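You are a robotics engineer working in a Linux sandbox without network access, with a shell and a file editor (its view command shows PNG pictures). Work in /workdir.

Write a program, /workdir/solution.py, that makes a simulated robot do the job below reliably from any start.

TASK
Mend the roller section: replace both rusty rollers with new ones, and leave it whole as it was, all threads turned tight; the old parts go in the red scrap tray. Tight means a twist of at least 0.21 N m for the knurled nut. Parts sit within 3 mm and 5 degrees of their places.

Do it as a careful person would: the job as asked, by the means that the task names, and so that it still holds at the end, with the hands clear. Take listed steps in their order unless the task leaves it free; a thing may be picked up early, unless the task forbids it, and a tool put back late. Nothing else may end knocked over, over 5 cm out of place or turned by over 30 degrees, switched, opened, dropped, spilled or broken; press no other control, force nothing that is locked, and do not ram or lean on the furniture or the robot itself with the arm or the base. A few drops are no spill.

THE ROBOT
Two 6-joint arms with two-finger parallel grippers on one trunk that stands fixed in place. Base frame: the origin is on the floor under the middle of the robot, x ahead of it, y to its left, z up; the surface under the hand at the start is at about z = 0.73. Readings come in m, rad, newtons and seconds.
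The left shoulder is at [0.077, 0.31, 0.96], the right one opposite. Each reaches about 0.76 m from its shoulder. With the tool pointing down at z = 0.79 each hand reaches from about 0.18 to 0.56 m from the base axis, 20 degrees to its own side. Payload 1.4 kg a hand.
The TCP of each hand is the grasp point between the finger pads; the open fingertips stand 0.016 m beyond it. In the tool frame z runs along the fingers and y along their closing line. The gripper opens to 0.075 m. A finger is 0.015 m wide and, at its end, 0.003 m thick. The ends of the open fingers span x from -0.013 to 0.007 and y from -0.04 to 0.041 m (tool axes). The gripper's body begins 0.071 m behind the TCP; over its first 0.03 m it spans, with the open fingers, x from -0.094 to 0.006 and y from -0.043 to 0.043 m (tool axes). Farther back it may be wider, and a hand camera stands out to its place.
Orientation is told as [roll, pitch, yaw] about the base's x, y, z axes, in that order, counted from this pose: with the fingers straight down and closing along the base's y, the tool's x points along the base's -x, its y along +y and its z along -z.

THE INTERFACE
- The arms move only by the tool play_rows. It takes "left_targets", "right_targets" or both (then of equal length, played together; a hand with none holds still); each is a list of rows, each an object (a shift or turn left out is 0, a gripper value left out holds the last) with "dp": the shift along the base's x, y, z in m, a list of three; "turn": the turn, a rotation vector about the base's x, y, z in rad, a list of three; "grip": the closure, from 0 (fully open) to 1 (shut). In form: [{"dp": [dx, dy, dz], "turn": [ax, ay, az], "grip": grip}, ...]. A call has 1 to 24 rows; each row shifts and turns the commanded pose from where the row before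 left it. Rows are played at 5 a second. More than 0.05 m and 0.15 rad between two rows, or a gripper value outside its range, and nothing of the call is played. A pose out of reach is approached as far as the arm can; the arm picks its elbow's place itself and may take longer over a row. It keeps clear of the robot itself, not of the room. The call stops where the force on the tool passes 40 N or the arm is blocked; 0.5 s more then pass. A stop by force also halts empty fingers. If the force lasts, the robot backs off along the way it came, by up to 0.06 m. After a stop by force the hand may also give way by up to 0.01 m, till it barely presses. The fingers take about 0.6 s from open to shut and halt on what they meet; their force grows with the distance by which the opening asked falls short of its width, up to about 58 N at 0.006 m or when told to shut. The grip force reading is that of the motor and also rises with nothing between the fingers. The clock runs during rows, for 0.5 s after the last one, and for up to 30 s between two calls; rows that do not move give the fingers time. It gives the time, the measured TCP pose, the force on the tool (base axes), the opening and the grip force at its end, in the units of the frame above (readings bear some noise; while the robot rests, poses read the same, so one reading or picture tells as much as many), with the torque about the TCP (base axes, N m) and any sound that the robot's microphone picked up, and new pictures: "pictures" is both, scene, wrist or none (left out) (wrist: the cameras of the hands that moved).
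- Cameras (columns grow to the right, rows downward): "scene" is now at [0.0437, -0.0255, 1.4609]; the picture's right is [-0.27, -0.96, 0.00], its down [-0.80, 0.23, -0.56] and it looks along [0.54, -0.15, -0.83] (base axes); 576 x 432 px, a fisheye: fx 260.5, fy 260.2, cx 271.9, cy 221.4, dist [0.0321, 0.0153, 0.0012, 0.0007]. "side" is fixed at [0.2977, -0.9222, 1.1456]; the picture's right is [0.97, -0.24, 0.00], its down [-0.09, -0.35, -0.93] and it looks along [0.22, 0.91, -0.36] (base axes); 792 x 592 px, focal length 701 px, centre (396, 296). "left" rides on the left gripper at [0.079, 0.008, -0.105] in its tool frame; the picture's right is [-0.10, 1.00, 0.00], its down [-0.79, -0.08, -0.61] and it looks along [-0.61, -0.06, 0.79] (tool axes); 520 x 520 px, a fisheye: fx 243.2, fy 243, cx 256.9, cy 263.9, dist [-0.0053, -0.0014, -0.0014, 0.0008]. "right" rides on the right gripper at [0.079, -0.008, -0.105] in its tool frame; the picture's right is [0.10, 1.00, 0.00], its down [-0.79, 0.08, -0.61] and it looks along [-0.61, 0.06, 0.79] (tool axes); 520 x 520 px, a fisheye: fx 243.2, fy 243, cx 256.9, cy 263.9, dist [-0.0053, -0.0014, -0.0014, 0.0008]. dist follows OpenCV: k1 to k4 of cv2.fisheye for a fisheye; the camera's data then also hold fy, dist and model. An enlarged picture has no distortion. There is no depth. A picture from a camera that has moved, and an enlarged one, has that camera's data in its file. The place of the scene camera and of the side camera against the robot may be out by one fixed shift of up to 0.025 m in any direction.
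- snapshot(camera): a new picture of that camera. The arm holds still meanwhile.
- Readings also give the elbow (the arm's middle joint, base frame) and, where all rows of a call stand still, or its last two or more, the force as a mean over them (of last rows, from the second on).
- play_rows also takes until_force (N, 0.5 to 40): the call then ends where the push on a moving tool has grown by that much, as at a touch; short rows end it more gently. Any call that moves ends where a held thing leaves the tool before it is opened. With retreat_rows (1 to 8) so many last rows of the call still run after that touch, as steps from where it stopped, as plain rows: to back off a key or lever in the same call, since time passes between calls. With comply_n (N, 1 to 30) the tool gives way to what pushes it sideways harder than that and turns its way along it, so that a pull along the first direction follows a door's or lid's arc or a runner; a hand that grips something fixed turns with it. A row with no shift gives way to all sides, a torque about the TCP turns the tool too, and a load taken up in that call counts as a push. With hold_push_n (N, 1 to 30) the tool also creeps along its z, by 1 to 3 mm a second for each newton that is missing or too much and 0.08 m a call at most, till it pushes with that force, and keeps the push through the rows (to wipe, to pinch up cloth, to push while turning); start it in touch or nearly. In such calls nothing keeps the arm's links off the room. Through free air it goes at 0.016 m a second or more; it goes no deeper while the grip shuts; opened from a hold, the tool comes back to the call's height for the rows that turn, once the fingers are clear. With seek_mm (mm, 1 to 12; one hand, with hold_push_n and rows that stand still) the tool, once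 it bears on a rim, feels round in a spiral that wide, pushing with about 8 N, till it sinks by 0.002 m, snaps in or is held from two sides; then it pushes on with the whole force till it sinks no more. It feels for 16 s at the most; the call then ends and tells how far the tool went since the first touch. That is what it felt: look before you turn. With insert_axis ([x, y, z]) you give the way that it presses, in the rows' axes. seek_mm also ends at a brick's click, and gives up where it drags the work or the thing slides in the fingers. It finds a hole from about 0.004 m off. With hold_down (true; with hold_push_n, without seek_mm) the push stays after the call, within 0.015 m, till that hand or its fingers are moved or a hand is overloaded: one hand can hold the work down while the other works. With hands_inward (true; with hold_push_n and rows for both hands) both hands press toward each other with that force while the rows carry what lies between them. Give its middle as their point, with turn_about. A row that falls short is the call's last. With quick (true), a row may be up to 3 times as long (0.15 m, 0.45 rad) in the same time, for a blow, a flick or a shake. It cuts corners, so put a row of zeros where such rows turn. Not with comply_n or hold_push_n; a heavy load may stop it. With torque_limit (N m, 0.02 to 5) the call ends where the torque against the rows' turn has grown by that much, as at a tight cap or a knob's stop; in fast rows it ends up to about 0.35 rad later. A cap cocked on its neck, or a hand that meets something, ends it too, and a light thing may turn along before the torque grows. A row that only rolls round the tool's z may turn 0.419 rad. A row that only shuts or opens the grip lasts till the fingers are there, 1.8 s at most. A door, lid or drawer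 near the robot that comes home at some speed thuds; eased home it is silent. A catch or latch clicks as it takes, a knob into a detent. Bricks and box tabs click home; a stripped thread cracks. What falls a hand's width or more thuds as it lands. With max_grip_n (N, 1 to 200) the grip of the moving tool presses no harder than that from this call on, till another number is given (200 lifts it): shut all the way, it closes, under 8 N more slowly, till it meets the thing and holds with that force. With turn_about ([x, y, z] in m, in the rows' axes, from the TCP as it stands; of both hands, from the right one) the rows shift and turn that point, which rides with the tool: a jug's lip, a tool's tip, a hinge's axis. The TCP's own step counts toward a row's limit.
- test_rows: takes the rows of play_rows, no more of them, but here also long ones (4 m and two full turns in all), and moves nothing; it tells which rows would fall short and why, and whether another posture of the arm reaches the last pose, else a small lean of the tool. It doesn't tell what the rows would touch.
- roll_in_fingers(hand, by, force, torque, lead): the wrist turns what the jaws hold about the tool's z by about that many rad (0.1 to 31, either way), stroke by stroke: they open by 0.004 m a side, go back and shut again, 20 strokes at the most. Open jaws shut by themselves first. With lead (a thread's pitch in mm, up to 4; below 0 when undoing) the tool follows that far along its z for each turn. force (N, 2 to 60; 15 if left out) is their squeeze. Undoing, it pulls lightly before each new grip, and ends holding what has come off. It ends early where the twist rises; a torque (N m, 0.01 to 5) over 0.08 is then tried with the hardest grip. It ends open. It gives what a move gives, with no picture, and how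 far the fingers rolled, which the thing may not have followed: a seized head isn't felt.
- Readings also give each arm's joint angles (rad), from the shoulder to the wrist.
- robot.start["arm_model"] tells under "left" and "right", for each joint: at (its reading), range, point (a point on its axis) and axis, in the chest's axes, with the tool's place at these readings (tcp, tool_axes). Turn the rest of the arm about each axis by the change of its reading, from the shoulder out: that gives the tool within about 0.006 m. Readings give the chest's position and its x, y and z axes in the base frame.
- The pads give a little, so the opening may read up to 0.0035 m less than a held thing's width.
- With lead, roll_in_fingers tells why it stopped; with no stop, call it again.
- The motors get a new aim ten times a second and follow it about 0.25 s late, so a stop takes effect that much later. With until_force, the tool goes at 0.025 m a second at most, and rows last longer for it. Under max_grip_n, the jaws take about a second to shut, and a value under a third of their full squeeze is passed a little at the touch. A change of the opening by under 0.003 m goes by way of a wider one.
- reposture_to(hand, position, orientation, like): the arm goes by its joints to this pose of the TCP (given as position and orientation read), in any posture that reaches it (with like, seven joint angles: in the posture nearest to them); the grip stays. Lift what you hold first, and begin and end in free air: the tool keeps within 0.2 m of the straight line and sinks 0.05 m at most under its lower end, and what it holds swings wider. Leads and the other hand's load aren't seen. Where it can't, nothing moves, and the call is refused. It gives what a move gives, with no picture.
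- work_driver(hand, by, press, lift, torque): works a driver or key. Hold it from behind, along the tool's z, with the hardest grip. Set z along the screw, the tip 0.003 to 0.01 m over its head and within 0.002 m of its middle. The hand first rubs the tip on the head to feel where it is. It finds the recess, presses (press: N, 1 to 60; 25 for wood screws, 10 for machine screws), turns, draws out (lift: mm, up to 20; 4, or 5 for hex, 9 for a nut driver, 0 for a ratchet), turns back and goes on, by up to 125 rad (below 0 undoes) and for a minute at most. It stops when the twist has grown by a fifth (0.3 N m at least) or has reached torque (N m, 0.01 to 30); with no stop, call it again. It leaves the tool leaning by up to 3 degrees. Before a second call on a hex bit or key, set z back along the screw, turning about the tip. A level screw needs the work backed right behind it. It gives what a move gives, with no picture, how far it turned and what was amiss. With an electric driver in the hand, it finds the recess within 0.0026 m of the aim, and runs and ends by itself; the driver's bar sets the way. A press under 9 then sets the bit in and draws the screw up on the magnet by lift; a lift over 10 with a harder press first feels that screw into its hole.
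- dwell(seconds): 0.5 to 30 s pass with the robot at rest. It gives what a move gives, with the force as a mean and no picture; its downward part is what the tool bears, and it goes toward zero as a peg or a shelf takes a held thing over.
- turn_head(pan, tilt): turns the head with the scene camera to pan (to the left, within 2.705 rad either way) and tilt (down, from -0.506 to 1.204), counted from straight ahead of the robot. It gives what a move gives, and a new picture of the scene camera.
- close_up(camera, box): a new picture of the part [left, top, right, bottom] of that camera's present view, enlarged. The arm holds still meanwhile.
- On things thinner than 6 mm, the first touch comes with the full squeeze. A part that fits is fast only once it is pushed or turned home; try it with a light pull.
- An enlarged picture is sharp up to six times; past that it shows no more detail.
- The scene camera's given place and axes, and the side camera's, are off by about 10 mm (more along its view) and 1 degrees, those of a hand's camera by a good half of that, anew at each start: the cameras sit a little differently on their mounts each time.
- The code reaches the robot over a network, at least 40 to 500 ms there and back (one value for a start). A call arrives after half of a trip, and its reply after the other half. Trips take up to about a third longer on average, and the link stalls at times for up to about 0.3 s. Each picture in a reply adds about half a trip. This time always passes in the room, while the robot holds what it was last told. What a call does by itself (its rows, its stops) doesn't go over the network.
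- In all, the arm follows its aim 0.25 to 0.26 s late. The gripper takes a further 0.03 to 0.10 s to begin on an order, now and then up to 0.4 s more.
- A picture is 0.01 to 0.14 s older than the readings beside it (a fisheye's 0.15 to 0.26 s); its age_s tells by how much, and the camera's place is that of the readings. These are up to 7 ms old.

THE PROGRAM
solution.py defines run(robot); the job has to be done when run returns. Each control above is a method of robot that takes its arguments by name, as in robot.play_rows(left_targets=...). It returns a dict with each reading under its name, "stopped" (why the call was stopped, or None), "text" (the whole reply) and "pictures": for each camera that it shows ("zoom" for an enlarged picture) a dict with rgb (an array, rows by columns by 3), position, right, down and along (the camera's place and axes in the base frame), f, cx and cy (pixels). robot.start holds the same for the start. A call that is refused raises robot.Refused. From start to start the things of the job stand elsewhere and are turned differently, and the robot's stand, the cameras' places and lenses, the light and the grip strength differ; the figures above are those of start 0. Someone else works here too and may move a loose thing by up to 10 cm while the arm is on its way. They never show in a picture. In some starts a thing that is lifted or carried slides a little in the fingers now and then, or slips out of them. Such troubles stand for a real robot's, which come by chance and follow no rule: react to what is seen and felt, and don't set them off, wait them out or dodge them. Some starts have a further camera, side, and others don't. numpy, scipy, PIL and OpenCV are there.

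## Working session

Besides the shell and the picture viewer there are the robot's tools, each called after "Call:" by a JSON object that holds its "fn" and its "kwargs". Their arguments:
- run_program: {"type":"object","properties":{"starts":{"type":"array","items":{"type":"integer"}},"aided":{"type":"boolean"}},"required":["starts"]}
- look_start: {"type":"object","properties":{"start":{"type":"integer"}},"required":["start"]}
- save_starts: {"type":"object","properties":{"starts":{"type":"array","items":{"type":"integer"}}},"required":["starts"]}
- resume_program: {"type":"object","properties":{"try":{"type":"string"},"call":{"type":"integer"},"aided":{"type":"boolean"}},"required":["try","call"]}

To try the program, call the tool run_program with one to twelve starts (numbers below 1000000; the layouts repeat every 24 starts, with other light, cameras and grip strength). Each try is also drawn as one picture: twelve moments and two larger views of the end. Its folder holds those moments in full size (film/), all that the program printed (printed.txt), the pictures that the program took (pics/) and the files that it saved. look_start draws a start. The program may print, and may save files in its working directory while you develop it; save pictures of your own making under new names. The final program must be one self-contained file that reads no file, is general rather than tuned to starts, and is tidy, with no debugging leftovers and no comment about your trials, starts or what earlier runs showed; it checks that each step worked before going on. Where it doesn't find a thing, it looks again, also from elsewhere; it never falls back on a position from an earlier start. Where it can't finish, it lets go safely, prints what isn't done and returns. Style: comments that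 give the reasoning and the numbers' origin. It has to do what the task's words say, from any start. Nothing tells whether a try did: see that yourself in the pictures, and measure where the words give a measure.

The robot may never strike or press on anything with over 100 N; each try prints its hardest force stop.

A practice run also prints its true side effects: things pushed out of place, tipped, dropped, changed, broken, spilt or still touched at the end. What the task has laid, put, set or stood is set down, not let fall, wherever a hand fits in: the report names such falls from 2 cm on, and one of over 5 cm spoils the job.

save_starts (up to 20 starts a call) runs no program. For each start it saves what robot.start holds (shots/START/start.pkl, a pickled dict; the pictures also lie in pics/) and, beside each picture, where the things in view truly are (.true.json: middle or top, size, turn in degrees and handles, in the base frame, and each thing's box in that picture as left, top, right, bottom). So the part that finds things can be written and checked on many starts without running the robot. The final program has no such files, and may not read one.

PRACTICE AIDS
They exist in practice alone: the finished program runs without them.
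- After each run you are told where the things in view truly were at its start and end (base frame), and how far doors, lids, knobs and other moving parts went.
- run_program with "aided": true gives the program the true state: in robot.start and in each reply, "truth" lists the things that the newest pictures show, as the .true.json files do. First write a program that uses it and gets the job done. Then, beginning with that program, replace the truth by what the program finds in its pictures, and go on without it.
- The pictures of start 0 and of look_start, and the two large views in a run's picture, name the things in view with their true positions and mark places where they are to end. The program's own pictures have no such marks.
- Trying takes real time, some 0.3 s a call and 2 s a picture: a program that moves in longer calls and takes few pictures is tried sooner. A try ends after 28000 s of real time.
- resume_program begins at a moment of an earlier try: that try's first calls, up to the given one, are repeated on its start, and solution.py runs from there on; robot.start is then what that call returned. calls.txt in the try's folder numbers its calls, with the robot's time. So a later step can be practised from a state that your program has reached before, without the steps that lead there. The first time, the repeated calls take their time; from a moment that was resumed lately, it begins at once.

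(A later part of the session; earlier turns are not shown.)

```bash
cd /workdir; cat src/p00_head.py src/p40_arm.py
```

```text
"""Mends the roller section: nuts off, guide bars off, the rusty rollers into the scrap tray, new ones in, bars back,
nuts tight.

The arms are soft and their readings are millimetres and degrees off, so the section's fixed frame serves as the
yardstick: each picture from a hand is matched to models of the parts, which corrects both the arm's calibration and
the parts' places. The last millimetre is found by touch. Lengths are in m, angles in rad unless said otherwise.
"""


class Calibration:
    """Where a hand and its camera truly are, given the motors' angles: a Kalman filter over the joints' offsets,
    their sag under gravity and their slack, the camera's seat on its mount, the arm's place against the work,
    and a small rest that holds only near the last posture seen."""

    OFFSET, SAG, SLACK, MOUNT, BASE, REST = (slice(6 * i, 6 * i + 6) for i in range(6))
    REST_SIZE = np.r_[[0.001] * 3, [0.002] * 3]

    def __init__(self, chain, mount):
        self.chain, self.mount = chain, mount
        self.x = np.zeros(36)
        self.x[self.SLACK] = (0.0025, 0.0005, 0.0005, 0.001, 0.002, 0.0015)
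        # Doubts in m and rad, sized so that the hand may be some millimetres and degrees off, as it is said to be.
        self.P = np.diag(np.r_[0.02, 0.02, 0.02, 0.03, 0.03, 0.03,
                               0, 0.002, 0.002, 0.008, 0.008, 0,
                               0.001, 0.0005, 0.0005, 0.001, 0.001, 0.001,
                               0.007, 0.005, 0.007, 0.006, 0.006, 0.008,
                               0.013, 0.013, 0.002, 0.003, 0.003, 0.013, self.REST_SIZE] ** 2)
        self.seen_at = chain.at
        self.load = 0.0

    def gravity(self, q):
        """Rough joint torques (N m) from the weights of the links and the load; only their run matters."""
        T, J, points = self.chain.forward(q)
        places = np.array([points[0], points[1:3].mean(0), points[2:4].mean(0), points[4], points[5],
                           apply(T, (-0.044, 0, -0.1))])
        weights = np.array([0, 14, 10, 4.5, 4, 7])[:, None]
        moment = np.cumsum((weights * places)[::-1], 0)[::-1] - np.cumsum(weights[::-1], 0)[::-1] * points
        return (np.cross(moment, -Z) * J[3:].T).sum(1) - self.load * J[2]

    def fading(self, q):
        """How much of the rest still holds at a posture."""
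        return np.exp(-np.linalg.norm(q - self.seen_at) / 0.8)

    def joint_error(self, q, side):
        return self.x[self.OFFSET] + self.x[self.SAG] * self.gravity(q) - self.x[self.SLACK] * side

    def base(self):
        return moved(np.eye(4), self.x[self.BASE], self.chain.base)

    def tool(self, q, side=0):
        """`side` tells for each joint which way (-1 to 1) its motor has taken up the slack."""
        T = self.base() @ self.chain.forward(q + self.joint_error(q, side))[0]
        return moved(T, self.x[self.REST] * self.fading(q))

    def postures(self, poses):
        """Motor angles for many true poses at once, good to some mrad."""
        return self.chain.backward(inv(self.base()) @ poses) - self.joint_error(self.seen_at, 0)

    def angles(self, T):
        """The motor angles, with the slack centred, that put the tool at the true pose T."""
        asked = T
        for _ in range(2):
            asked = T @ inv(self.tool(self.postures(asked[None])[0])) @ asked
        return self.postures(asked[None])[0]

    def camera_seat(self):
        return moved(self.mount, self.x[self.MOUNT])

    def slopes(self, q, side):
        """How the camera's twist about its own centre depends on the filter's state."""
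        T = self.tool(q, side)
        eye = apply(T, self.camera_seat()[:3, 3])

        def carried(pivot):
            A = np.eye(6)
            A[:3, 3:] = np.cross(np.eye(3), eye - pivot).T
            return A

        J = carried(T[:3, 3]) @ self.chain.forward(q)[1]
        return np.hstack([J, J * self.gravity(q), -J * side, np.kron(np.eye(2), T[:3, :3]),
                          carried(self.chain.base), carried(T[:3, 3])])

    def arrive(self, q):
        """Moves the filter on to a new posture, where the rest is partly forgotten."""
        keep = np.ones(36)
        keep[self.REST] = self.fading(q)
        self.x, self.P = self.x * keep, self.P * np.outer(keep, keep)
        self.P[self.REST, self.REST] += np.diag(self.REST_SIZE ** 2) * (1.05 - keep[-1] ** 2)
        self.seen_at = q

    def doubt(self, q, side):
        H = self.slopes(q, side)
        return H @ self.P @ H.T

    def update(self, H, error, noise):
        gain = self.P @ H.T @ np.linalg.inv(H @ self.P @ H.T + noise)
        self.x = self.x + gain @ error
        self.P = self.P - gain @ H @ self.P
        self.P = (self.P + self.P.T) / 2


class Setback(Exception):
    """A step went wrong in a way that a new try may mend."""


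def miss(A, B, span):
    """How far apart two poses put points that lie up to `span` from their origin."""
    twist = between(A, B)
    return np.hypot(np.linalg.norm(twist[:3]), span * np.linalg.norm(twist[3:]))


def eased(path):
    """The way through these postures, with rows added where the heavy joints would start or stop so sharply that
    they overshoot and stick there. Their step may change by 0.012 rad from row to row."""
    steps = np.repeat(np.abs(np.diff(path, axis=0) * (1, 1, 0.5, 0, 0, 0)).max(1), 4)
    gone = np.cumsum(steps / 4) - steps / 8
    gaps = np.abs(gone[:, None] - np.r_[0, gone, steps.sum() / 4])
    speed = np.sqrt(np.min(np.r_[0, steps, 0] ** 2 + 2 * 0.012 * gaps, 1))
    time = np.r_[0, np.cumsum(np.maximum(1, steps / (speed + 1e-9)) / 4)]
    marks = np.interp(np.linspace(0, time[-1], 1 + round(time[-1]))[1:], time, np.arange(len(time)) / 4)
    return list(np.column_stack([np.interp(marks, np.arange(len(path)), joint) for joint in np.transpose(path)]))


class Arm:
    """One arm, moved in true poses. Each joint follows its aim only once that leads by a dead band, and its link
    follows the motor only once the slack is taken up; both are added to the aim in the direction of travel."""

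    # For each joint: a step too small to count as travel (rad), how much later than the big joints it follows (s),
    # and its stiffness (N m per rad), taken from the lag under a known load.
    STILL = np.array([0.001, 0.002, 0.002, 0.003, 0.003, 0.003])
    LATE = np.array([0, 0, 0, 0.12, 0.12, 0.12])
    STIFFNESS = np.array([80, 80, 80, 10, 10, 10])
    # Dead bands toward smaller and toward larger angles, fitted to the lag in free air: rad without load, and rad
    # for each N m that the joint bears.
    BAND = np.array([[-7, -4.3, -11, -8, -11.5, -11.5], [6.7, 8.6, 9, 6, 11.5, 11.5]]) / 1000
    BAND_GROWTH = np.array([[0, -2.6, -0.4, -3.2, -16, 0], [0, 1.33, 0.4, 3.1, 16, 0]]) / 1000

    def __init__(self, robot, name):
        self.robot, self.name = robot, name
        start = robot.start
        self.chain = Chain(start["arm_model"][name], pose(start["chest position"], np.transpose(start["chest axes"])))
        self.q, self.side = self.chain.at, np.zeros(6)
        self.held, self.grasp, self.aim, self.shunned = None, None, None, []
        self.squeeze = FULL_SQUEEZE
        self.read(start)
        self.cal = Calibration(self.chain, inv(self.chain.forward(self.q)[0]) @ View(start["pictures"][name]).T)
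        self.sent = self.chain.forward(self.q)[0]
        self.lead = self.BAND.copy()

    def read(self, reply):
        """Takes in the readings of a reply."""
        self.reply = reply
        axes = Rotation.from_euler("xyz", reply[self.name + "_orientation"]).as_matrix() @ DOWN
        angles = np.array(reply[self.name + "_joint angles"])[self.chain.used]
        # The pose is read to more digits than the angles, so it is used to refine them.
        near, J, _ = self.chain.forward(angles)
        JW = J.T * np.array([1, 1, 1, 0.04, 0.04, 0.04])
        off = between(near, pose(reply[self.name + "_position"], axes))
        self.arrive(angles + np.linalg.solve(JW @ J + 0.001 * np.eye(6), JW @ off), self.q, self.side)
        self.width = reply[self.name + "_grip_width"]

    def arrive(self, q, start, side):
        """The motors are at q, where they went straight from `start` with their slack taken up to `side`."""
        self.q, self.side = q, np.clip(side + (q - start) / 0.003, -1, 1)
        if self.held:
            self.held.T = self.tool @ self.grasp

    @property
    def tool(self):
        return self.cal.tool(self.q, self.side)

    @property
    def posture(self):
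        """Where the links are, as motor angles with the slack centred; an aim there keeps the arm as it is."""
        return self.q - np.abs(self.cal.x[Calibration.SLACK]) * self.side

    def body(self):
        return Body(hand_solids(self.width), self.tool)

    def carry(self, thing):
        """From now on this thing, or none, moves with the hand."""
        self.held = thing
        self.grasp = None if thing is None else inv(self.tool) @ thing.T
        self.cal.load = 0.0 if thing is None else thing.kind.grip.weight

    def play(self, aims, width, quick):
        """Sends joint aims, one for each row, as steps of the tool's pose. The robot takes rows to four decimals,
        so it is the rounded steps that are added up to know its commanded pose."""
        if self.sent is None:
            self.resume()
        # A row may be 0.05 m and 0.15 rad long, a quick one three times that.
        rows, longest = [], np.array([0.049, 0.148]) * (3 if quick else 1)
        for aim in aims:
            T = self.chain.forward(aim)[0]
            parts = 1 + int((np.linalg.norm(between(self.sent, T).reshape(2, 3), axis=1) / longest).max())
            for left in range(parts, 0, -1):
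                step = (between(self.sent, T) / left).round(4)
                self.sent = moved(self.sent, step)
                rows.append({"dp": step[:3].tolist(), "turn": step[3:].tolist()})
                if width is not None:
                    rows[-1]["grip"] = float(1 - width / FULL_OPENING)
        # A call takes 24 rows. The arm stops between calls, so a long way is cut early rather than near its end.
        for end in range(len(rows), 0, -24)[::-1]:
            targets = {self.name + "_targets": rows[max(0, end - 24):end]}
            self.read(self.robot.play_rows(**targets, quick=quick, max_grip_n=self.squeeze))
            if self.reply["stopped"] or any("out of reach" in key for key in self.reply):
                self.sent = None
                raise Setback(self.reply["stopped"] or f"the {self.name} arm fell short")

    def resume(self):
        """After rows were cut short, sets the commanded pose anew to where the arm is."""
        self.rest()
        q = np.clip(self.q + self.sag(self.q), *self.chain.limits)
        T, like = self.chain.forward(q)[0], np.zeros(7)
        like[self.chain.used] = q
        position, angles = T[:3, 3].round(4), Rotation.from_matrix(T[:3, :3] @ DOWN).as_euler("xyz").round(4)
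        self.read(self.robot.reposture_to(hand=self.name, position=position.tolist(), orientation=angles.tolist(),
                                          like=like.tolist()))
        self.sent = pose(position, Rotation.from_euler("xyz", angles).as_matrix() @ DOWN)

    def rest(self):
        """Waits for steady readings; they swing for a moment when the hand strains against something fixed."""
        for _ in range(4):
            before = self.tool
            self.read(self.robot.dwell(seconds=0.5))
            if miss(before, self.tool, 0.03) < 0.001:
                break

    def sag(self, q, push=0.0):
        """What the aims need to bear the load, less a downward push (N) that the tool is to give."""
        return (self.cal.load - push) * self.chain.forward(q)[1][2] / self.STIFFNESS

    def follow(self, postures, rest=3, width=None, free=True, push=0.0, quick=False):
        """Drags the links through postures, one for each row, and rests for some rows. In free air, how far the
        joints that moved to the last then trail their aims corrects their dead bands."""
        slack = np.abs(self.cal.x[Calibration.SLACK])
        aims, way = [], np.zeros(6)
        start, turned_at, side = self.q, self.q, self.side
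        mark = before = self.posture
        postures = eased([before] + postures)
        for q in postures + postures[-1:] * rest:
            moving = np.abs(q - mark) > self.STILL
            turns = moving & (np.sign(q - mark) == -way)
            turned_at, side = np.where(turns, mark + slack * way, turned_at), np.where(turns, way, side)
            way, mark = np.where(moving, np.sign(q - mark), way), np.where(moving, q, mark)
            low, high = self.lead + self.BAND_GROWTH * np.abs(self.cal.gravity(q))
            lead = (low + high) / 2 + way * (high - low) / 2
            aim = q + self.sag(q, push) + lead + way * slack + self.LATE * (q - before) / 0.2
            aims.append(np.clip(aim, *self.chain.limits))
            before = q
        self.play(aims, width, quick)
        self.arrive(self.q, turned_at, side)
        if free and rest > 2:
            off = aims[-1] - self.q - self.sag(self.q) - lead
            slid = (np.abs(postures[-1] - ([start] + postures)[-4:][0]) > 0.008) & (way != 0)
            self.lead[(way > 0).astype(int), np.arange(6)] += 0.3 * slid * np.clip(off, -0.01, 0.01)

    def line(self, A, B, speed):
        """Postures on the straight way from pose A to pose B, one for each row of 0.2 s."""
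        twist = between(A, B)
        count = 1 + int(max(np.linalg.norm(twist[:3]) / (0.2 * speed), np.linalg.norm(twist[3:]) / 0.1))
        return [self.cal.angles(moved(A, twist * (i + 1) / count)) for i in range(count)]

    def glide(self, T, speed, **options):
        self.follow(self.line(self.tool, T, speed), **options)

    def run_up(self, q):
        """A short way down to posture q on which every joint moves enough to slide evenly instead of jumping."""
        J = self.chain.forward(q)[1]
        back = np.linalg.solve(J.T @ J + 1e-4 * np.eye(6), J.T @ np.r_[0, 0, 0.008, 0, 0, 0])
        back[[0, 4, 5]] = 1e-6 * np.array([1, -np.sign(J[:3, 0] @ J[:3, 4]), 1])
        back = np.sign(back) * np.clip(np.abs(back), (0.009, 0.02, 0.02, 0.02, 0.02, 0.02), 0.05)
        return [q + share * back for share in (1, 1, 1, 2 / 3, 1 / 3, 0)]

    def settle(self, T, within, span, tries=3):
        """Comes down to T again and again until the tool is there."""
        for _ in range(tries):
            if miss(self.tool, T, span) < within:
                break
            self.follow(self.run_up(self.cal.angles(T)))

    def set_width(self, width, rest=2):
        """Moves the fingers while the aim is drawn back to where the arm is, so that nothing springs or presses."""
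        self.follow([self.posture], rest, width, free=False)

    def press(self, squeeze):
        """Shuts the fingers with at most this force (N); with a limit they take a second longer."""
        self.squeeze = squeeze
        self.set_width(0.0, 2 if squeeze == FULL_SQUEEZE else 9)

    def look(self):
        """A picture from this hand, placed where the camera is believed to be."""
        view = View(self.robot.snapshot(camera=self.name)["pictures"][self.name])
        self.place(view)
        return view

    def place(self, view):
        view.T = self.tool @ self.cal.camera_seat()
        if self.held:
            self.held.T = self.tool @ self.grasp

    def learn_mount(self, view):
        """The fingers show where the camera sits against them; False if they were not found."""
        view.T = self.cal.camera_seat()
        tips = np.array([0, 0, 0.005])
        motion, share, _ = fit(view, [Body(hand_solids(self.width), np.eye(4))], [], view.T[:3, 3], spread(0.006, 0.3))
        if share > 0.6:
            H = np.zeros((3, 36))
            H[:, Calibration.MOUNT] = np.hstack([np.eye(3), np.cross(np.eye(3), tips - view.T[:3, 3]).T])
            self.cal.update(H, apply(inv(motion), tips) - tips, np.diag([0.0005, 0.0003, 0.0005]) ** 2)
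        self.place(view)
        return share > 0.6

    def learn_pose(self, view, known, others):
        """Corrects the calibration by the edges of bodies whose places are known; False if they were not found."""
        cal = self.cal
        cal.arrive(self.q)
        self.place(view)
        loose = 4 * cal.doubt(self.q, self.side) + spread(0.0015, 0.4) ** 2
        motion, share, information = fit(view, known, [self.body(), *others], view.T[:3, 3], np.linalg.cholesky(loose))
        if share < 0.4:
            return False
        # The fit's own prior is taken out again, lest the filter count it as something seen.
        noise = np.linalg.inv(information + np.linalg.inv(spread(0.03, 10) ** 2))
        error = noise @ (information + np.linalg.inv(loose)) @ between(view.T, inv(motion) @ view.T)
        cal.update(cal.slopes(self.q, self.side), error, noise + spread(0.0001, 0.03) ** 2)
        self.place(view)
        return True
```

```bash
cd /workdir; cat src/p50_plan.py
```

```text
# ---- Choosing holds, places and ways ----
# Costs are pure numbers that are added up. Each is scaled so that 1 is a mild drawback, such as a lean of 30 degrees
# or a joint 10 degrees from its end, and infinity is a collision or a pose out of reach.

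# The empty hand comes and goes along its own axis over this length, from where its camera sees the thing well.
BACK = pose((0, 0, -0.05))
# No more poses than this are weighed at once; they take some 60 MB and a second or two.
MOST_POSES = 100000


def raised(T, height):
    return pose(height * Z) @ T


def squared(T, across):
    """The pose T, turned the least that lays its y axis along a line."""
    turn = np.cross(T[:3, 1], across) * np.sign(T[:3, 1] @ across)
    return moved(T, np.r_[0, 0, 0, turn / np.sinc(np.arcsin(min(np.linalg.norm(turn), 1)) / np.pi)])


def reach_cost(arm, *ways):
    """How near the joints come to their ends in any of these like arrays of tool poses; infinite if too near."""
    room = np.min([arm.chain.room(arm.cal.postures(way.reshape(-1, 4, 4))) for way in ways], 0)
    # The margin leaves room for the dead bands and for a change of the calibration.
    return np.where(room.min(1) > 0.05, 3 * np.exp(-room / 0.15).sum(1), np.inf).reshape(ways[0].shape[:-2])


def crowding(widths, obstacles, *ways):
    """How near the hand comes to the obstacles, at any of some openings, in any of these like arrays of tool poses.
    The gripper's body and the camera need more room than the fingers, since an error in angle moves them more."""
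    balls = np.unique(np.vstack([hand_balls(width) for width in widths]), axis=0)
    cost = 0
    for some, need in ((balls[balls[:, 2] > -0.07], 0.003), (balls[balls[:, 2] <= -0.07], 0.008)):
        gap = np.min([clearance(way.reshape(-1, 4, 4), some, obstacles) for way in ways], 0)
        cost += np.where(gap > 0.001, (need / np.maximum(gap, 0.001)) ** 2, np.inf)
    return cost.reshape(ways[0].shape[:-2])


def strain(arm, poses, grip, obstacles, cost=0.0, batch=900):
    """Adds to `cost` how awkward each tool pose is, with the ways into it and out of it. In each row of poses the
    most promising are tried against the obstacles, a batch at a time, only until one of them is clear. Poses
    like one in which the hand has failed before cost more, so that a new try goes another way."""
    for T in arm.shunned:
        cost = cost + 2.5 * np.exp(-(((poses - T) * (2, 2, 2, 50)) ** 2).sum((-2, -1)))
    slant = np.arccos(np.clip(-poses[..., 2, 2], -1, 1))
    cost = cost + slant ** 2 + reach_cost(arm, poses, raised(poses, grip.lift), poses @ BACK)
    rank = np.argsort(np.argsort(cost, -1), -1) // batch
    total = np.full(cost.shape, np.inf)
    for turn in range(8):
        tried = np.isfinite(cost) & (rank == turn) & np.isinf(total.min(-1, keepdims=True))
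        some = poses[tried]
        total[tried] = cost[tried] + crowding(grip.widths, obstacles, some, raised(some, grip.lift), some @ BACK)
    return total


def best_holds(arm, grip, here, costs, there, obstacles):
    """For each pose `there`, the cost of the best hold that serves it and one of the poses `here`, which have
    their own `costs`, and the tool's pose at the latter."""
    cheap = np.argsort(costs)[:MOST_POSES // (len(grip.holds) * len(grip.alike))]
    here, costs = variants(grip, here[cheap], np.take(costs, cheap))
    poses = here @ grip.holds[:, None]
    travel = 0.1 * np.abs(arm.cal.postures(poses.reshape(-1, 4, 4)) - arm.q).sum(1).reshape(poses.shape[:2])
    cost = strain(arm, poses, grip, obstacles, grip.costs[:, None] + costs + travel, 14)
    poses, cost = poses[np.arange(len(poses)), cost.argmin(1)], cost.min(1)
    kept = np.argsort(cost)[:max(8, MOST_POSES // (len(there) * len(grip.alike)))]
    far = (there[:, None, None] @ grip.alike[:, None] @ grip.holds[kept]).reshape(len(there), -1, 4, 4)
    cost = np.add.outer(grip.alike_costs, cost[kept]).ravel()
    total = strain(arm, far, grip, obstacles, cost, max(4, 1500 // len(there)))
    return total.min(1), poses[kept[total.argmin(1) % len(kept)]]


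def variants(grip, poses, costs):
    """All the poses that come to the same as these, with their costs."""
    return (poses[:, None] @ grip.alike).reshape(-1, 4, 4), np.add.outer(costs, grip.alike_costs).ravel()


def misfit(part):
    """How far a part is from its home, as a share of the 3 mm and 5 degrees allowed."""
    if part.kind is BAR:
        # A picture is less sure of a bar's place than its pins are: it is home if both ends are down around them.
        off = apply(part.T, (-PIN_V * X, PIN_V * X)) - apply(part.home, (-PIN_V * X, PIN_V * X))
        return np.abs(off @ part.home[:3, :3] / (0.006, 0.003, 0.005)).max()
    axis = 2 if part.kind is NUT else 0
    angle = np.arcsin(min(1, np.linalg.norm(np.cross(part.T[:3, axis], part.home[:3, axis]))))
    return max(np.linalg.norm(part.T[:3, 3] - part.home[:3, 3]) / 0.003, np.degrees(angle) / 5)


def apart(T, thing):
    """How far a thing's middle or its ends are from where the pose T would put them, either way round."""
    skew = np.linalg.norm(np.cross(T[:3, 0], thing.T[:3, 0])) * (thing.kind is not NUT)
    return np.linalg.norm(T[:3, 3] - thing.T[:3, 3]) + skew * thing.high[0]


def spots(thing, mat, obstacles, step, turn):
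    """Poses in which a thing can lie on the free mat, `step` m and `turn` degrees apart, with a cost for each."""
    grip = thing.kind.grip
    every = max(1, round(step / mat.cell))
    places = mat.points[::every, ::every][mat.space[::every, ::every] > 0.02] + thing.kind.rest * Z
    turns = np.radians(np.arange(-90, 90, turn)) if grip.span > 0.05 else [0.0]
    poses = np.concatenate([np.tile(turned(Z * (heading(thing.T[:3, 0]) + a)), (len(places), 1, 1)) for a in turns])
    poses[:, :3, 3] = np.tile(places, (len(turns), 1))
    centres = poses[:, None, :3, 3] + poses[:, None, :3, 0] * grip.balls[:, :1]
    room = (mat.room(centres) - grip.balls[:, 3]).min(1)
    poses, room = poses[room > 0.01], room[room > 0.01]
    room = np.minimum(room, clearance(poses, grip.balls, [b for b in obstacles if b is not ROOM], 0.06))
    poses, room = poses[room > 0.01], room[room > 0.01]
    return poses, (0.025 / room) ** 2


def tray_places(arms, tray, obstacles, first):
    """Poses for a roller on the tray's floor. For the `first`, the cost is that of the best place it leaves."""
    grip = ROLLER_GRIP
    poses = np.array([tray.T @ pose((x, y, 0.0235), rot(Z * yaw)) for x in (-0.013, 0, 0.013)
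                      for y in np.linspace(-0.04, 0.04, 7) for yaw in (-0.15, 0, 0.15)])
    poses = poses[clearance(raised(poses, 0.004), grip.balls, obstacles) > 0.003]
    costs = 0.01 / clearance(raised(poses, 0.015), grip.balls, obstacles)
    if first:
        tools = (poses[:, None, None] @ grip.alike[:, None] @ grip.holds).reshape(len(poses), -1, 4, 4)
        hold_costs = np.tile(grip.costs, len(grip.alike))
        cost = np.min([strain(arm, tools, grip, obstacles, hold_costs, 25) for arm in arms], 0)
        place, _ = able = np.nonzero(np.isfinite(cost))
        for i, T in enumerate(poses):
            there = [Thing(OLD_ROLLER, T)]
            free = (clearance(poses, grip.balls, there) > 0.008)[place]
            left = cost[able][free] + crowding([grip.opening + 0.004], there, tools[able][free])
            costs[i] += min(left.min(initial=np.inf), 30)
    return poses, costs - costs.min(initial=np.inf)


def raking(arms, thing, place, mat, obstacles, touches):
    """The best way for shut fingertips to sweep a thing at some place sideways into the open: its cost, the arm, and
    the tool's first and last pose. Each of the `touches` is a distance behind the thing's crest, a lean (degrees)
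    and a cost."""
    grip, starts, ends, costs = thing.kind.grip, [], [], []
    for yaw in heading(place[:3, 0]) + np.array([0, np.pi]):
        T = pose(place[:3, 3], rot(Z * yaw))
        room = clearance((T @ pose(0.03 * Y))[None], grip.balls, [b for b in obstacles if b is not ROOM], 0.06)[0]
        # A roller rolls on for a little after the sweep, and must stay on the mat too.
        room *= mat.holds(apply(T, [(side * grip.span, 0.03 + 1.25 * grip.size, 0) for side in (-0.7, 0.7)])).all()
        for (back, lean, cost), pitch, turn in itertools.product(touches, (0, 25, 45), (0, 180)):
            crest = pose((0, -back, thing.high[2])) @ turned(-X * np.radians(lean))
            starts.append(T @ crest @ hold(pitch, 0, 0, turn))
            ends.append(pose(T[:3, 1] * (0.045 + back)) @ starts[-1])
            costs.append((0.06 / room if room > 0.004 else np.inf) + cost + pitch / 45)
    ways = np.array(starts), np.array(ends), np.array(starts) @ BACK
    costs = costs + crowding([0.0], obstacles, *ways) + [reach_cost(arm, *ways) for arm in arms]
    i, j = np.unravel_index(costs.argmin(), costs.shape)
    return costs[i, j], arms[i], starts[j], ends[j]


def turning(arm, centre, obstacles):
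    """The best way for this arm to turn a nut on its stud: a merit, the hold, and the run of headings (rad). A run
    must span 40 degrees, and one of over half a turn is no better than that."""
    headings = heading(centre - arm.chain.base) + np.radians(np.arange(-150, 151, 5))
    nuts = np.array([pose(centre, rot(Z * a)) for a in headings])
    best = -np.inf, None, None
    for grasp, cost in zip(NUT_GRIP.holds, NUT_GRIP.costs):
        ways = nuts @ grasp, raised(nuts @ grasp, 0.024)
        awkward = reach_cost(arm, *ways) + crowding(NUT_GRIP.widths, obstacles, *ways)
        for first, last in np.flatnonzero(np.diff(np.r_[0, awkward < 3.5, 0])).reshape(-1, 2):
            merit = min(last - first - 1, 36) / 8 - cost - 2 * np.median(awkward[first:last])
            if last - first > 8 and merit > best[0]:
                best = merit, grasp, (headings[first], headings[last - 1])
    return best


def vantage(arm, point, swing, obstacles):
    """A tool pose from which the hand's camera looks at a point, turned by `swing` against the line from the
    shoulder; the nearest that is easy to reach."""
    toward = heading(point - arm.chain.base)
    poses, costs = [], []
    for back in np.arange(0, 0.5, 0.04):
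        for height in (0.15, 0.19, 0.23):
            for lean in (0.0, 0.35):
                for share in (1.0, 0.5):
                    place = point * (1, 1, 0) - back * rot(Z * toward) @ X + (TABLE_Z + height) * Z
                    poses.append(pose(place, tool_axes(toward + share * swing, lean)))
                    # The camera looks 37 degrees ahead of the fingers; the best view lies just beyond them.
                    seen = unit(apply(inv(poses[-1] @ arm.cal.mount), point))
                    costs.append(6 * back + 8 * height + 2 * (1 - share) + 3 * np.sum((seen[:2] - (0, -0.1)) ** 2))
    poses = np.array(poses)
    cost = costs + reach_cost(arm, poses) + 30 * crowding([FULL_OPENING], obstacles, poses)
    return poses[cost.argmin()] if np.isfinite(cost.min()) else None


def lifted(arm, q, rise):
    """A posture with the tool higher up; an outstretched arm can only rise if it also draws back."""
    T = arm.cal.tool(q)
    out = (T[:3, 3] - arm.chain.base) * (1, 1, 0)
    T[:3, 3] += rise * Z - unit(out) * np.clip(np.linalg.norm(out) - 0.38, 0, rise)
    return np.clip(arm.cal.postures(T[None])[0], *(arm.chain.limits + [[0.06], [-0.06]]))


def route(arm, goal, width, obstacles):
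    """Postures, one for each row, that take the arm and its load to a posture: straight by its joints if that
    keeps clear of the obstacles, else over them."""
    balls = hand_balls(width)
    if arm.held:
        load = arm.held.kind.grip.balls
        balls = np.vstack([balls, np.column_stack([apply(arm.grasp, load[:, :3]), load[:, 3]])])

    # Someone may have put a loose thing anywhere on the table, so ways stay above the tallest of them.
    obstacles = obstacles and [*obstacles, Body(ROOM.solids[:1], pose(0.03 * Z))]
    best = -np.inf, None
    for rise in (0, 0.025, 0.05, 0.08, 0.12, 0.17):
        corners = [arm.q, lifted(arm, arm.q, rise), lifted(arm, goal, rise), goal] if rise else [arm.q, goal]
        postures = []
        for a, b in zip(corners, corners[1:]):
            # These steps keep the tool under about 0.2 m and 0.6 rad a second.
            count = 1 + int(np.max(np.abs(b - a) / (0.07, 0.07, 0.09, 0.11, 0.11, 0.12)))
            postures += [a + (b - a) * (i + 1) / count for i in range(count)]
        poses = np.array([arm.tool] + [arm.cal.tool(q) for q in postures])
        gaps = clearance(poses, balls, obstacles)
        ends = [0.7 * gaps[i] + 0.3 * np.linalg.norm(poses[:, :3, 3] - poses[i, :3, 3], axis=1) for i in (0, -1)]
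        spare = np.min((gaps - np.minimum(np.minimum(*ends), 0.022))[1:-1], initial=1)
        if spare > best[0]:
            best = spare, postures
        if spare >= 0:
            break
    return best[1]
```

```bash
cd /workdir; cat src/p55_nut.py src/p58_bench.py
```

```text
# ---- Turning a nut ----

# The studs are M8 with the standard pitch; a nut is free once it has risen by 7.5 mm.
THREAD_PITCH = 0.00125
THREAD_TURNS = 6
# The twist grows by about 0.9 N m for each radian past the seat. The joints' friction adds up to 0.15 N m to its
# reading, so this reading leaves a good margin over the 0.21 N m asked for.
TIGHT_READING = 0.37


class Wrench:
    """Turns a nut about its stud, stroke by stroke, within a window of headings."""

    def __init__(self, arm, nut, grasp, window):
        self.arm, self.nut, self.grasp = arm, nut, grasp
        self.first, self.last = window
        self.middle = np.mean(window)
        self.centre, self.turns = nut.home[:3, 3].copy(), 0.0
        self.gauge()

    def gauge(self):
        """Takes the number of turns that the nut is off its seat from its height."""
        self.turns = np.clip((self.nut.T[2, 3] - self.nut.home[2, 3]) / THREAD_PITCH, 0, THREAD_TURNS)

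    def nut_at(self, angle, turns):
        return pose(self.centre + np.clip(turns, 0, THREAD_TURNS) * THREAD_PITCH * Z, rot(Z * angle))

    @property
    def angle(self):
        return self.middle + wrap(heading((self.arm.tool @ inv(self.grasp))[:3, 0]) - self.middle)

    def arc(self, end, pitched, sink=0.0):
        """Postures from here to a heading, which follow the thread if `pitched`. A leaning hand swings the whole
        arm, so it takes smaller steps."""
        start, step = self.angle, 0.36 / (1 + 2 * np.arccos(-self.grasp[2, 2]))
        poses = np.array([self.nut_at(a, self.turns + pitched * (a - start) / (2 * np.pi)) @ self.grasp
                          for a in np.linspace(start, end, 2 + int(abs(end - start) / step))])
        poses[1:, 2, 3] -= sink
        return [self.arm.cal.angles(T) for T in poses]

    def swing(self, end):
        """Opens the fingers and takes them around the knob to a heading. The knob is 14 mm high and a pad 13 mm
        wide, so they must end up within 4 mm of their place."""
        postures = self.arc(end, False)
        self.arm.follow(postures[:1] * 2 + postures, 1, NUT_GRIP.opening, free=False, quick=True)
        self.arm.settle(self.nut_at(end, self.turns) @ self.grasp, 0.004, 0.0)

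    def stroke(self, end, sink=0.0):
        """Grips the knob and turns the hand to a heading. A nut that is tight slips in the fingers."""
        start, postures = self.angle, self.arc(end, True, sink)
        wait = 3 if self.arm.width > NUT_GRIP.size + 0.003 else 0
        self.arm.follow([self.arm.posture] * wait + postures[1:], 2, 0.0, free=False, quick=True)
        self.turns += (self.angle - start) / (2 * np.pi)
        self.nut.T = self.nut_at(0, self.turns)
        if not NUT_GRIP.fits(self.arm.width):
            raise Setback("the fingers lost the nut")

    def comes_off(self):
        """A light pull: the soft arm gives 5 to 25 N if the nut stays. If it comes, the hand now carries it."""
        arm = self.arm
        arm.rest()
        before = arm.tool
        for T in (raised(before, 0.022), before):
            arm.glide(T, 0.04, free=False, rest=1)
            arm.rest()
            if arm.tool[2, 3] - before[2, 3] > 0.006:
                self.nut.T, self.nut.seated = arm.tool @ inv(self.grasp), False
                arm.carry(self.nut)
                return True
        return False

    def undo(self):
        """Unscrews the nut. Near the thread's end the fingers open only after a pull has shown that it holds, and
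        the strokes end in the middle of the window, where the arm is the least outstretched."""
        loose = THREAD_TURNS - 0.5
        while self.turns < 2 * THREAD_TURNS:
            self.swing(self.first)
            self.stroke(self.last if self.turns + (self.last - self.first) / (2 * np.pi) < loose else self.middle)
            if self.turns > loose and self.comes_off():
                return
        raise Setback("the nut does not come off")

    def twist(self):
        return self.arm.reply[self.arm.name + "_torque"][2]

    def do_up(self):
        """Runs the nut down, pressing a little at first so that it catches the thread. Its last turn goes in small
        steps, since fingers that turn on around a tight knob soon roll off it."""
        while self.turns > -2:
            if self.turns > 1.1:
                self.stroke(max(self.first, self.angle - 2 * np.pi * (self.turns - 1)),
                            sink=0.004 * (self.turns > THREAD_TURNS - 1.2))
            while self.turns <= 1.1 and self.angle > self.first + 0.1:
                self.stroke(max(self.first, self.angle - 0.2))
                if self.twist() > TIGHT_READING:
                    self.arm.rest()
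                    if self.twist() > TIGHT_READING:
                        return
            self.swing(self.last)
        raise Setback("the nut does not get tight")


# ---- Keeping track of the table ----

class GiveUp(Exception):
    """A step can't be done."""


class Bench:
    """What is known of the things on the table, and the looking that keeps it true."""

    # The square of the table that the arms can reach.
    MIDDLE, HALF = np.array([0.45, 0.08]), 0.7

    def __init__(self, robot):
        self.robot = robot
        self.arms = [Arm(robot, name) for name in ("right", "left")]
        self.out = list(self.arms)
        self.fixtures, self.things, self.spares, self.reserved = [ROOM], [], [], {}
        self.frame, self.mat = None, None
        self.scene_fix = np.eye(4)
        self.setbacks = 0

    def bodies(self, *without):
        return [b for b in self.fixtures + [t for t in self.things if not t.lost] if b not in without]

    def all_of(self, kind):
        return [t for t in self.things if t.kind is kind]

    def varied(self, choices):
        """The choices in an order that changes with each setback, so that a new try looks from elsewhere."""
        return np.roll(choices, -self.setbacks)

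    def travel(self, arm, q, width=None):
        run_up = arm.run_up(q)
        arm.follow(route(arm, run_up[0], max(arm.width, width or 0), self.bodies(arm.held)) + run_up[1:], width=width)

    def stow(self, arm):
        """Swings an arm out to its own side, where it is clear of the other one and of the scene camera's view."""
        if arm in self.out:
            yaw = np.sign(arm.chain.base[1]) * np.radians(75)
            place = arm.chain.base + rot(Z * yaw) @ (0.33, 0, 0.08)
            self.travel(arm, arm.cal.angles(pose(place, tool_axes(yaw, 0.26))))
            self.out.remove(arm)

    def go(self, arm, T, width=None):
        """Takes a tool to a pose over the table; only one arm is there at a time."""
        for other in self.arms:
            if other is not arm:
                self.stow(other)
        self.out = [arm]
        self.travel(arm, arm.cal.angles(T), width)

    def enlarged(self, whole, points):
        pixels = whole.project(points)
        corners = np.clip([pixels.min(0), pixels.max(0)], 0, np.array(whole.rgb.shape[1::-1]) - 1).astype(int)
        view = View(self.robot.close_up(camera="scene", box=corners.ravel().tolist())["pictures"]["zoom"])
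        view.T = self.scene_fix @ view.T
        return view

    def scene(self):
        """The whole table from the head, and enlarged views of its right, middle and left."""
        for arm in self.arms:
            self.stow(arm)
        whole = View(self.robot.turn_head(pan=float(self.varied((0.1, -0.1, 0.3))[0]), tilt=1.0)["pictures"]["scene"])
        whole.T = self.scene_fix @ whole.T
        return [whole] + [self.enlarged(whole, [(x, y, TABLE_Z) for x in (0.15, 0.45, 0.8) for y in ys])
                          for ys in ((-0.65, -0.15), (-0.25, 0.3), (0.2, 0.8))]

    def find_section(self, views):
        """Finds the section by its yellow bars. That it stands level on the table also corrects the scene camera."""
        score, F = TopView(views, TABLE_Z + 0.06, self.MIDDLE, self.HALF).matches(FRAME_PATTERN, HALF_TURN, 1)[0]
        F[2, 3] = TABLE_Z
        if F[:2, 0] @ F[:2, 3] < 0:
            F = F @ turned(Z * np.pi)
        view = self.enlarged(views[0], apply(F, [(u, v, 0.03) for u in (-0.16, 0.16) for v in (-0.22, 0.22)]))
        fixed = [Body(frame_solids(), F)] + [Thing(BAR, F @ seat, True) for seat in BAR_SEATS]
        motion, share, _ = fit(view, fixed, [], F[:3, 3], spread((0.012, 0.012, 0.015), (1, 1, 2)))
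        F = motion @ F
        rust = [colour_share(view, Thing(OLD_ROLLER, F @ seat), []) for seat in ROLLER_SEATS]
        # The rusty rollers are the two that show the most rust, and even the lesser must clearly show it.
        if score < 0.35 or share < 0.4 or sorted(rust)[2] < 0.3:
            raise Setback("the roller section was not found")
        parts = [Thing(OLD_ROLLER if r >= sorted(rust)[2] else NEW_ROLLER, F @ seat, True)
                 for r, seat in zip(rust, ROLLER_SEATS)]
        parts += [Thing(kind, F @ seat, True) for kind, seats in ((BAR, BAR_SEATS), (NUT, NUT_SEATS)) for seat in seats]
        frame = Body(frame_solids(), F)
        motion = fit(view, [frame, *parts], [], F[:3, 3], spread(0.005, 1), np.zeros(6))[0]
        F = motion @ F
        level = moved(np.eye(4), np.r_[0, 0, 0, np.cross(F[:3, 2], Z)], view.T[:3, 3])
        level = raised(level, TABLE_Z - apply(level, F[:3, 3])[2])
        for body in (frame, *parts):
            body.home = body.T = level @ motion @ body.T
        for each in views:
            each.T = level @ each.T
        self.scene_fix, self.frame = level @ self.scene_fix, frame
        self.fixtures, self.things = [ROOM, frame], parts

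    def survey(self):
        """Finds the section, the mat and the loose things from the head."""
        views = self.scene()
        self.find_section(views)
        self.mat = Mat(views, self.MIDDLE, self.HALF, self.frame.T[:3, 3])
        # The leaflet stands behind the section and faces the robot; it is only an obstacle.
        top = TopView(views, TABLE_Z, apply(self.frame.T, (0.18, 0, 0)), 0.4, self.bodies(ROOM))
        score, T = top.matches(LEAFLET_PATTERN, heading(self.frame.T[:3, 0]) + np.radians(np.arange(-24, 25, 3)), 1)[0]
        if score > 0.3:
            self.fixtures.append(Body(leaflet_solids(), T))
        loose = [Thing(kind, self.frame.T, lost=True) for kind in (TRAY, CRADLE, NEW_ROLLER, NEW_ROLLER)]
        self.things += loose
        self.spares = loose[2:]
        # Spares cover a part of their cradle and are raised by it, so these get a second look.
        for thing in loose + loose[1:]:
            self.spot(thing, views, self.MIDDLE, self.HALF)
        self.mat.survey(self.bodies(ROOM))

    def others(self, thing):
        """What may hide a thing in a picture."""
        return self.bodies(thing, ROOM) + [arm.body() for arm in self.out]

    def empty_seats(self, thing):
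        """The places in the section that such a thing fits and that no other one fills."""
        seats = {NUT_GRIP: NUT_SEATS, BAR_GRIP: BAR_SEATS, ROLLER_GRIP: ROLLER_SEATS}.get(thing.kind.grip, [])
        taken = [t.T[:3, 3] for t in self.things if t.kind.grip is thing.kind.grip and t is not thing and not t.lost]
        return [T for T in (self.frame.T @ seat for seat in seats)
                if all(np.linalg.norm(place - T[:3, 3]) > 0.02 for place in taken)]

    def beneath(self, thing):
        """What a thing may lie in; a nut would not show in the black cradle."""
        return [t for t in self.things if t.kind.bed and t is not thing and not t.lost
                and (t.kind, thing.kind) != (CRADLE, NUT)]

    def hunt(self, thing, views, centre, half):
        """The pose in which these views show a thing in a square of the table, or None, and its share of edges."""
        beneath = self.beneath(thing)
        known = [body for body in self.others(thing) if body not in beneath]
        T, share = hunt(views, thing, known, beneath, centre, half, self.mat)
        # A thing that looks the same both ways round has most likely turned the lesser way.
        return (T @ turned(Z * np.pi) if T is not None and T[:3, 0] @ thing.T[:3, 0] < 0 else T), share

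    def spot(self, thing, views, centre, half):
        """Hunts for a thing in these views; True if it was found."""
        T = self.hunt(thing, views, centre, half)[0]
        if T is not None:
            thing.T, thing.lost = T, False
        return T is not None

    def seated_sighting(self, view, thing):
        """A part's pose and share of edges if the view shows it in one of its seats, or above that on the stud or
        the pins; else None and 0. A bar's edges look much alike from the front, so it has to fit clearly better
        on the pins than on the rail to count as caught there."""
        ways = {NUT: [(0.003, ON_STUD, 0)], BAR: [(0, ON_RAIL, 0.12), (PIN_TOP - RAIL_TOP, None, 0)]}
        best = None, 0.0
        for seat in self.empty_seats(thing):
            for height, doubt, favour in ways.get(thing.kind, [(0, None, 0)]):
                T, share = refine(view, Thing(thing.kind, raised(seat, height)), self.others(thing), doubt)
                near = np.all(np.abs(T[:3, 3] - seat[:3, 3]) < (0.004, 0.004, 0.013))
                if near and share + favour > max(best[1], 0.6):
                    best = T, share + favour
        return best

    def spot_seated(self, thing, view):
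        T = self.seated_sighting(view, thing)[0]
        if T is not None:
            thing.T, thing.lost, thing.seated = T, False, thing.kind is NUT
        return T is not None

    def look(self, arm, mount=False):
        """A picture from a hand. The section, where it shows, corrects the arm's calibration."""
        view = arm.look()
        if mount and not arm.learn_mount(view):
            raise Setback("the fingers were not seen")
        section = [self.frame] + [t for t in self.things if t.seated]
        view.placed = arm.learn_pose(view, section, self.bodies(ROOM, *section))
        return view

    def look_at(self, point, swing, arm=None, mount=False):
        """Takes a hand to where its camera sees a point, and looks."""
        arm = arm or self.nearest_arm(point)
        T = vantage(arm, point, swing, self.bodies())
        if T is None:
            raise Setback("there is no place to look from")
        self.go(arm, T, FULL_OPENING)
        return self.look(arm, mount)

    def calibrate(self, arm):
        """Views of the section from three sides tell the arm's errors apart, and may show what it hid before."""
        arm.cal = Calibration(arm.chain, arm.cal.mount)
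        for i, swing in enumerate(self.varied((0.0, 0.9, -0.9))):
            view = self.look_at(self.frame.T[:3, 3], swing, arm, i == 0)
            if not view.placed:
                raise Setback(f"the {arm.name} hand's camera did not find the section")
            for thing in self.things:
                if thing.lost and thing.kind is not CRADLE and i > 0:
                    self.spot(thing, [view], self.frame.T[:3, 3], 0.35)

    def nearest_arm(self, point):
        return min(self.arms, key=lambda arm: np.linalg.norm(point - arm.chain.base))

    def sighting(self, view, thing):
        """A thing's pose in a hand's view, or None, and the share of its edges found there. A loose thing may
        have been moved by a hand's width."""
        T, share = refine(view, thing, self.others(thing), ON_STUD if thing.seated and thing.kind is NUT else None)
        best = T if share else None, share
        if thing.kind is BAR and not thing.seated and np.linalg.norm(thing.T[:3, 3] - thing.home[:3, 3]) < 0.03:
            best = max(best, self.seated_sighting(view, thing), key=lambda option: option[1])
        if best[1] < 0.7 and not thing.seated:
            other = self.hunt(thing, [view], thing.T[:3, 3], 0.28)
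            if other[0] is not None and other[1] >= 1.1 * best[1]:
                best = other
        return best

    def locate(self, view, thing):
        """Corrects a thing's pose by a view that has to show it."""
        T = self.sighting(view, thing)[0]
        if T is None:
            thing.lost, thing.seated = True, False
            raise Setback(f"the {thing.kind.name} is not where it was")
        thing.T = T

    def changes(self, view, point, but):
        """Whether the view shows that one of the loose things around a point has been moved, which is noted.
        Things that are half hidden or seen at under 25 degrees are too easily mistaken, and are left as they are."""
        changed = False
        for thing in self.things:
            sight = thing.T[:3, 3] - view.T[:3, 3]
            if thing is but or thing.seated or thing.lost or np.linalg.norm(thing.T[:3, 3] - point) > 0.25:
                continue
            if unit(sight)[2] < -0.42 and len(showing(view, thing, self.others(thing))) > 120:
                T, share = self.sighting(view, thing)
                # A fit is the less exact the farther off the thing is, and the cradle's edges are faint.
                doubt = 0.004 + 0.05 * np.linalg.norm(sight) + 0.005 * (thing.kind is CRADLE)
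                if share > 0.65 and apart(T, thing) > doubt and np.linalg.norm(T[:3, 3] - thing.T[:3, 3]) < 0.14:
                    thing.T, changed = T, True
        return changed

    def search(self, thing):
        """Looks for a thing if it is lost: around its last place, from the head, then all over the mat."""
        def found_near(point, swing):
            view = self.look_at(point, swing)
            return self.spot_seated(thing, view) or self.spot(thing, [view], point, 0.35)

        if not thing.lost or any(found_near(thing.T[:3, 3], swing) for swing in self.varied((0.0, 0.8, -0.8))):
            return
        if self.spot(thing, self.scene(), self.MIDDLE, self.HALF):
            return
        places = [apply(self.frame.T, (u, v, 0)) for v in (-0.4, -0.15, 0.15, 0.4) for u in (-0.15, 0.1)]
        if not any(found_near(place, 0.0) for place in places):
            raise GiveUp(f"a {thing.kind.name} could not be found")

    def check_grasp(self, arm):
        """Measures how the held thing sits in the fingers, and returns the view. The fingers keep it centred and
        square between them; it has slid only if a wider search fits clearly better than its last place does."""
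        thing, view = arm.held, self.look(arm)
        tool, others = arm.tool, self.others(thing)
        thing.T = squared(thing.T, tool[:3, 1])
        thing.T = pose(-tool[:3, 1] * apply(inv(tool), thing.T[:3, 3])[1]) @ thing.T
        best = np.eye(4), 0.0
        for scale, first, margin in ((0.5, np.zeros(6), 0), (1, None, 0.06), (2.5, None, 0.12)):
            root = scale * spread(*thing.kind.grip.slide, tool) + spread(0.0006, 0.4, tool)
            root[:3] += np.cross(root[3:].T, thing.T[:3, 3] - tool[:3, 3]).T
            motion, share, _ = fit(view, [thing], others, thing.T[:3, 3], root, first)
            if share - margin > best[1]:
                best = motion, share - margin
            if best[1] > 0.8:
                break
        if best[1] < 0.35:
            raise Setback(f"the {thing.kind.name} does not show in the fingers as it should")
        thing.T = best[0] @ thing.T
        arm.carry(thing)
        return view
```

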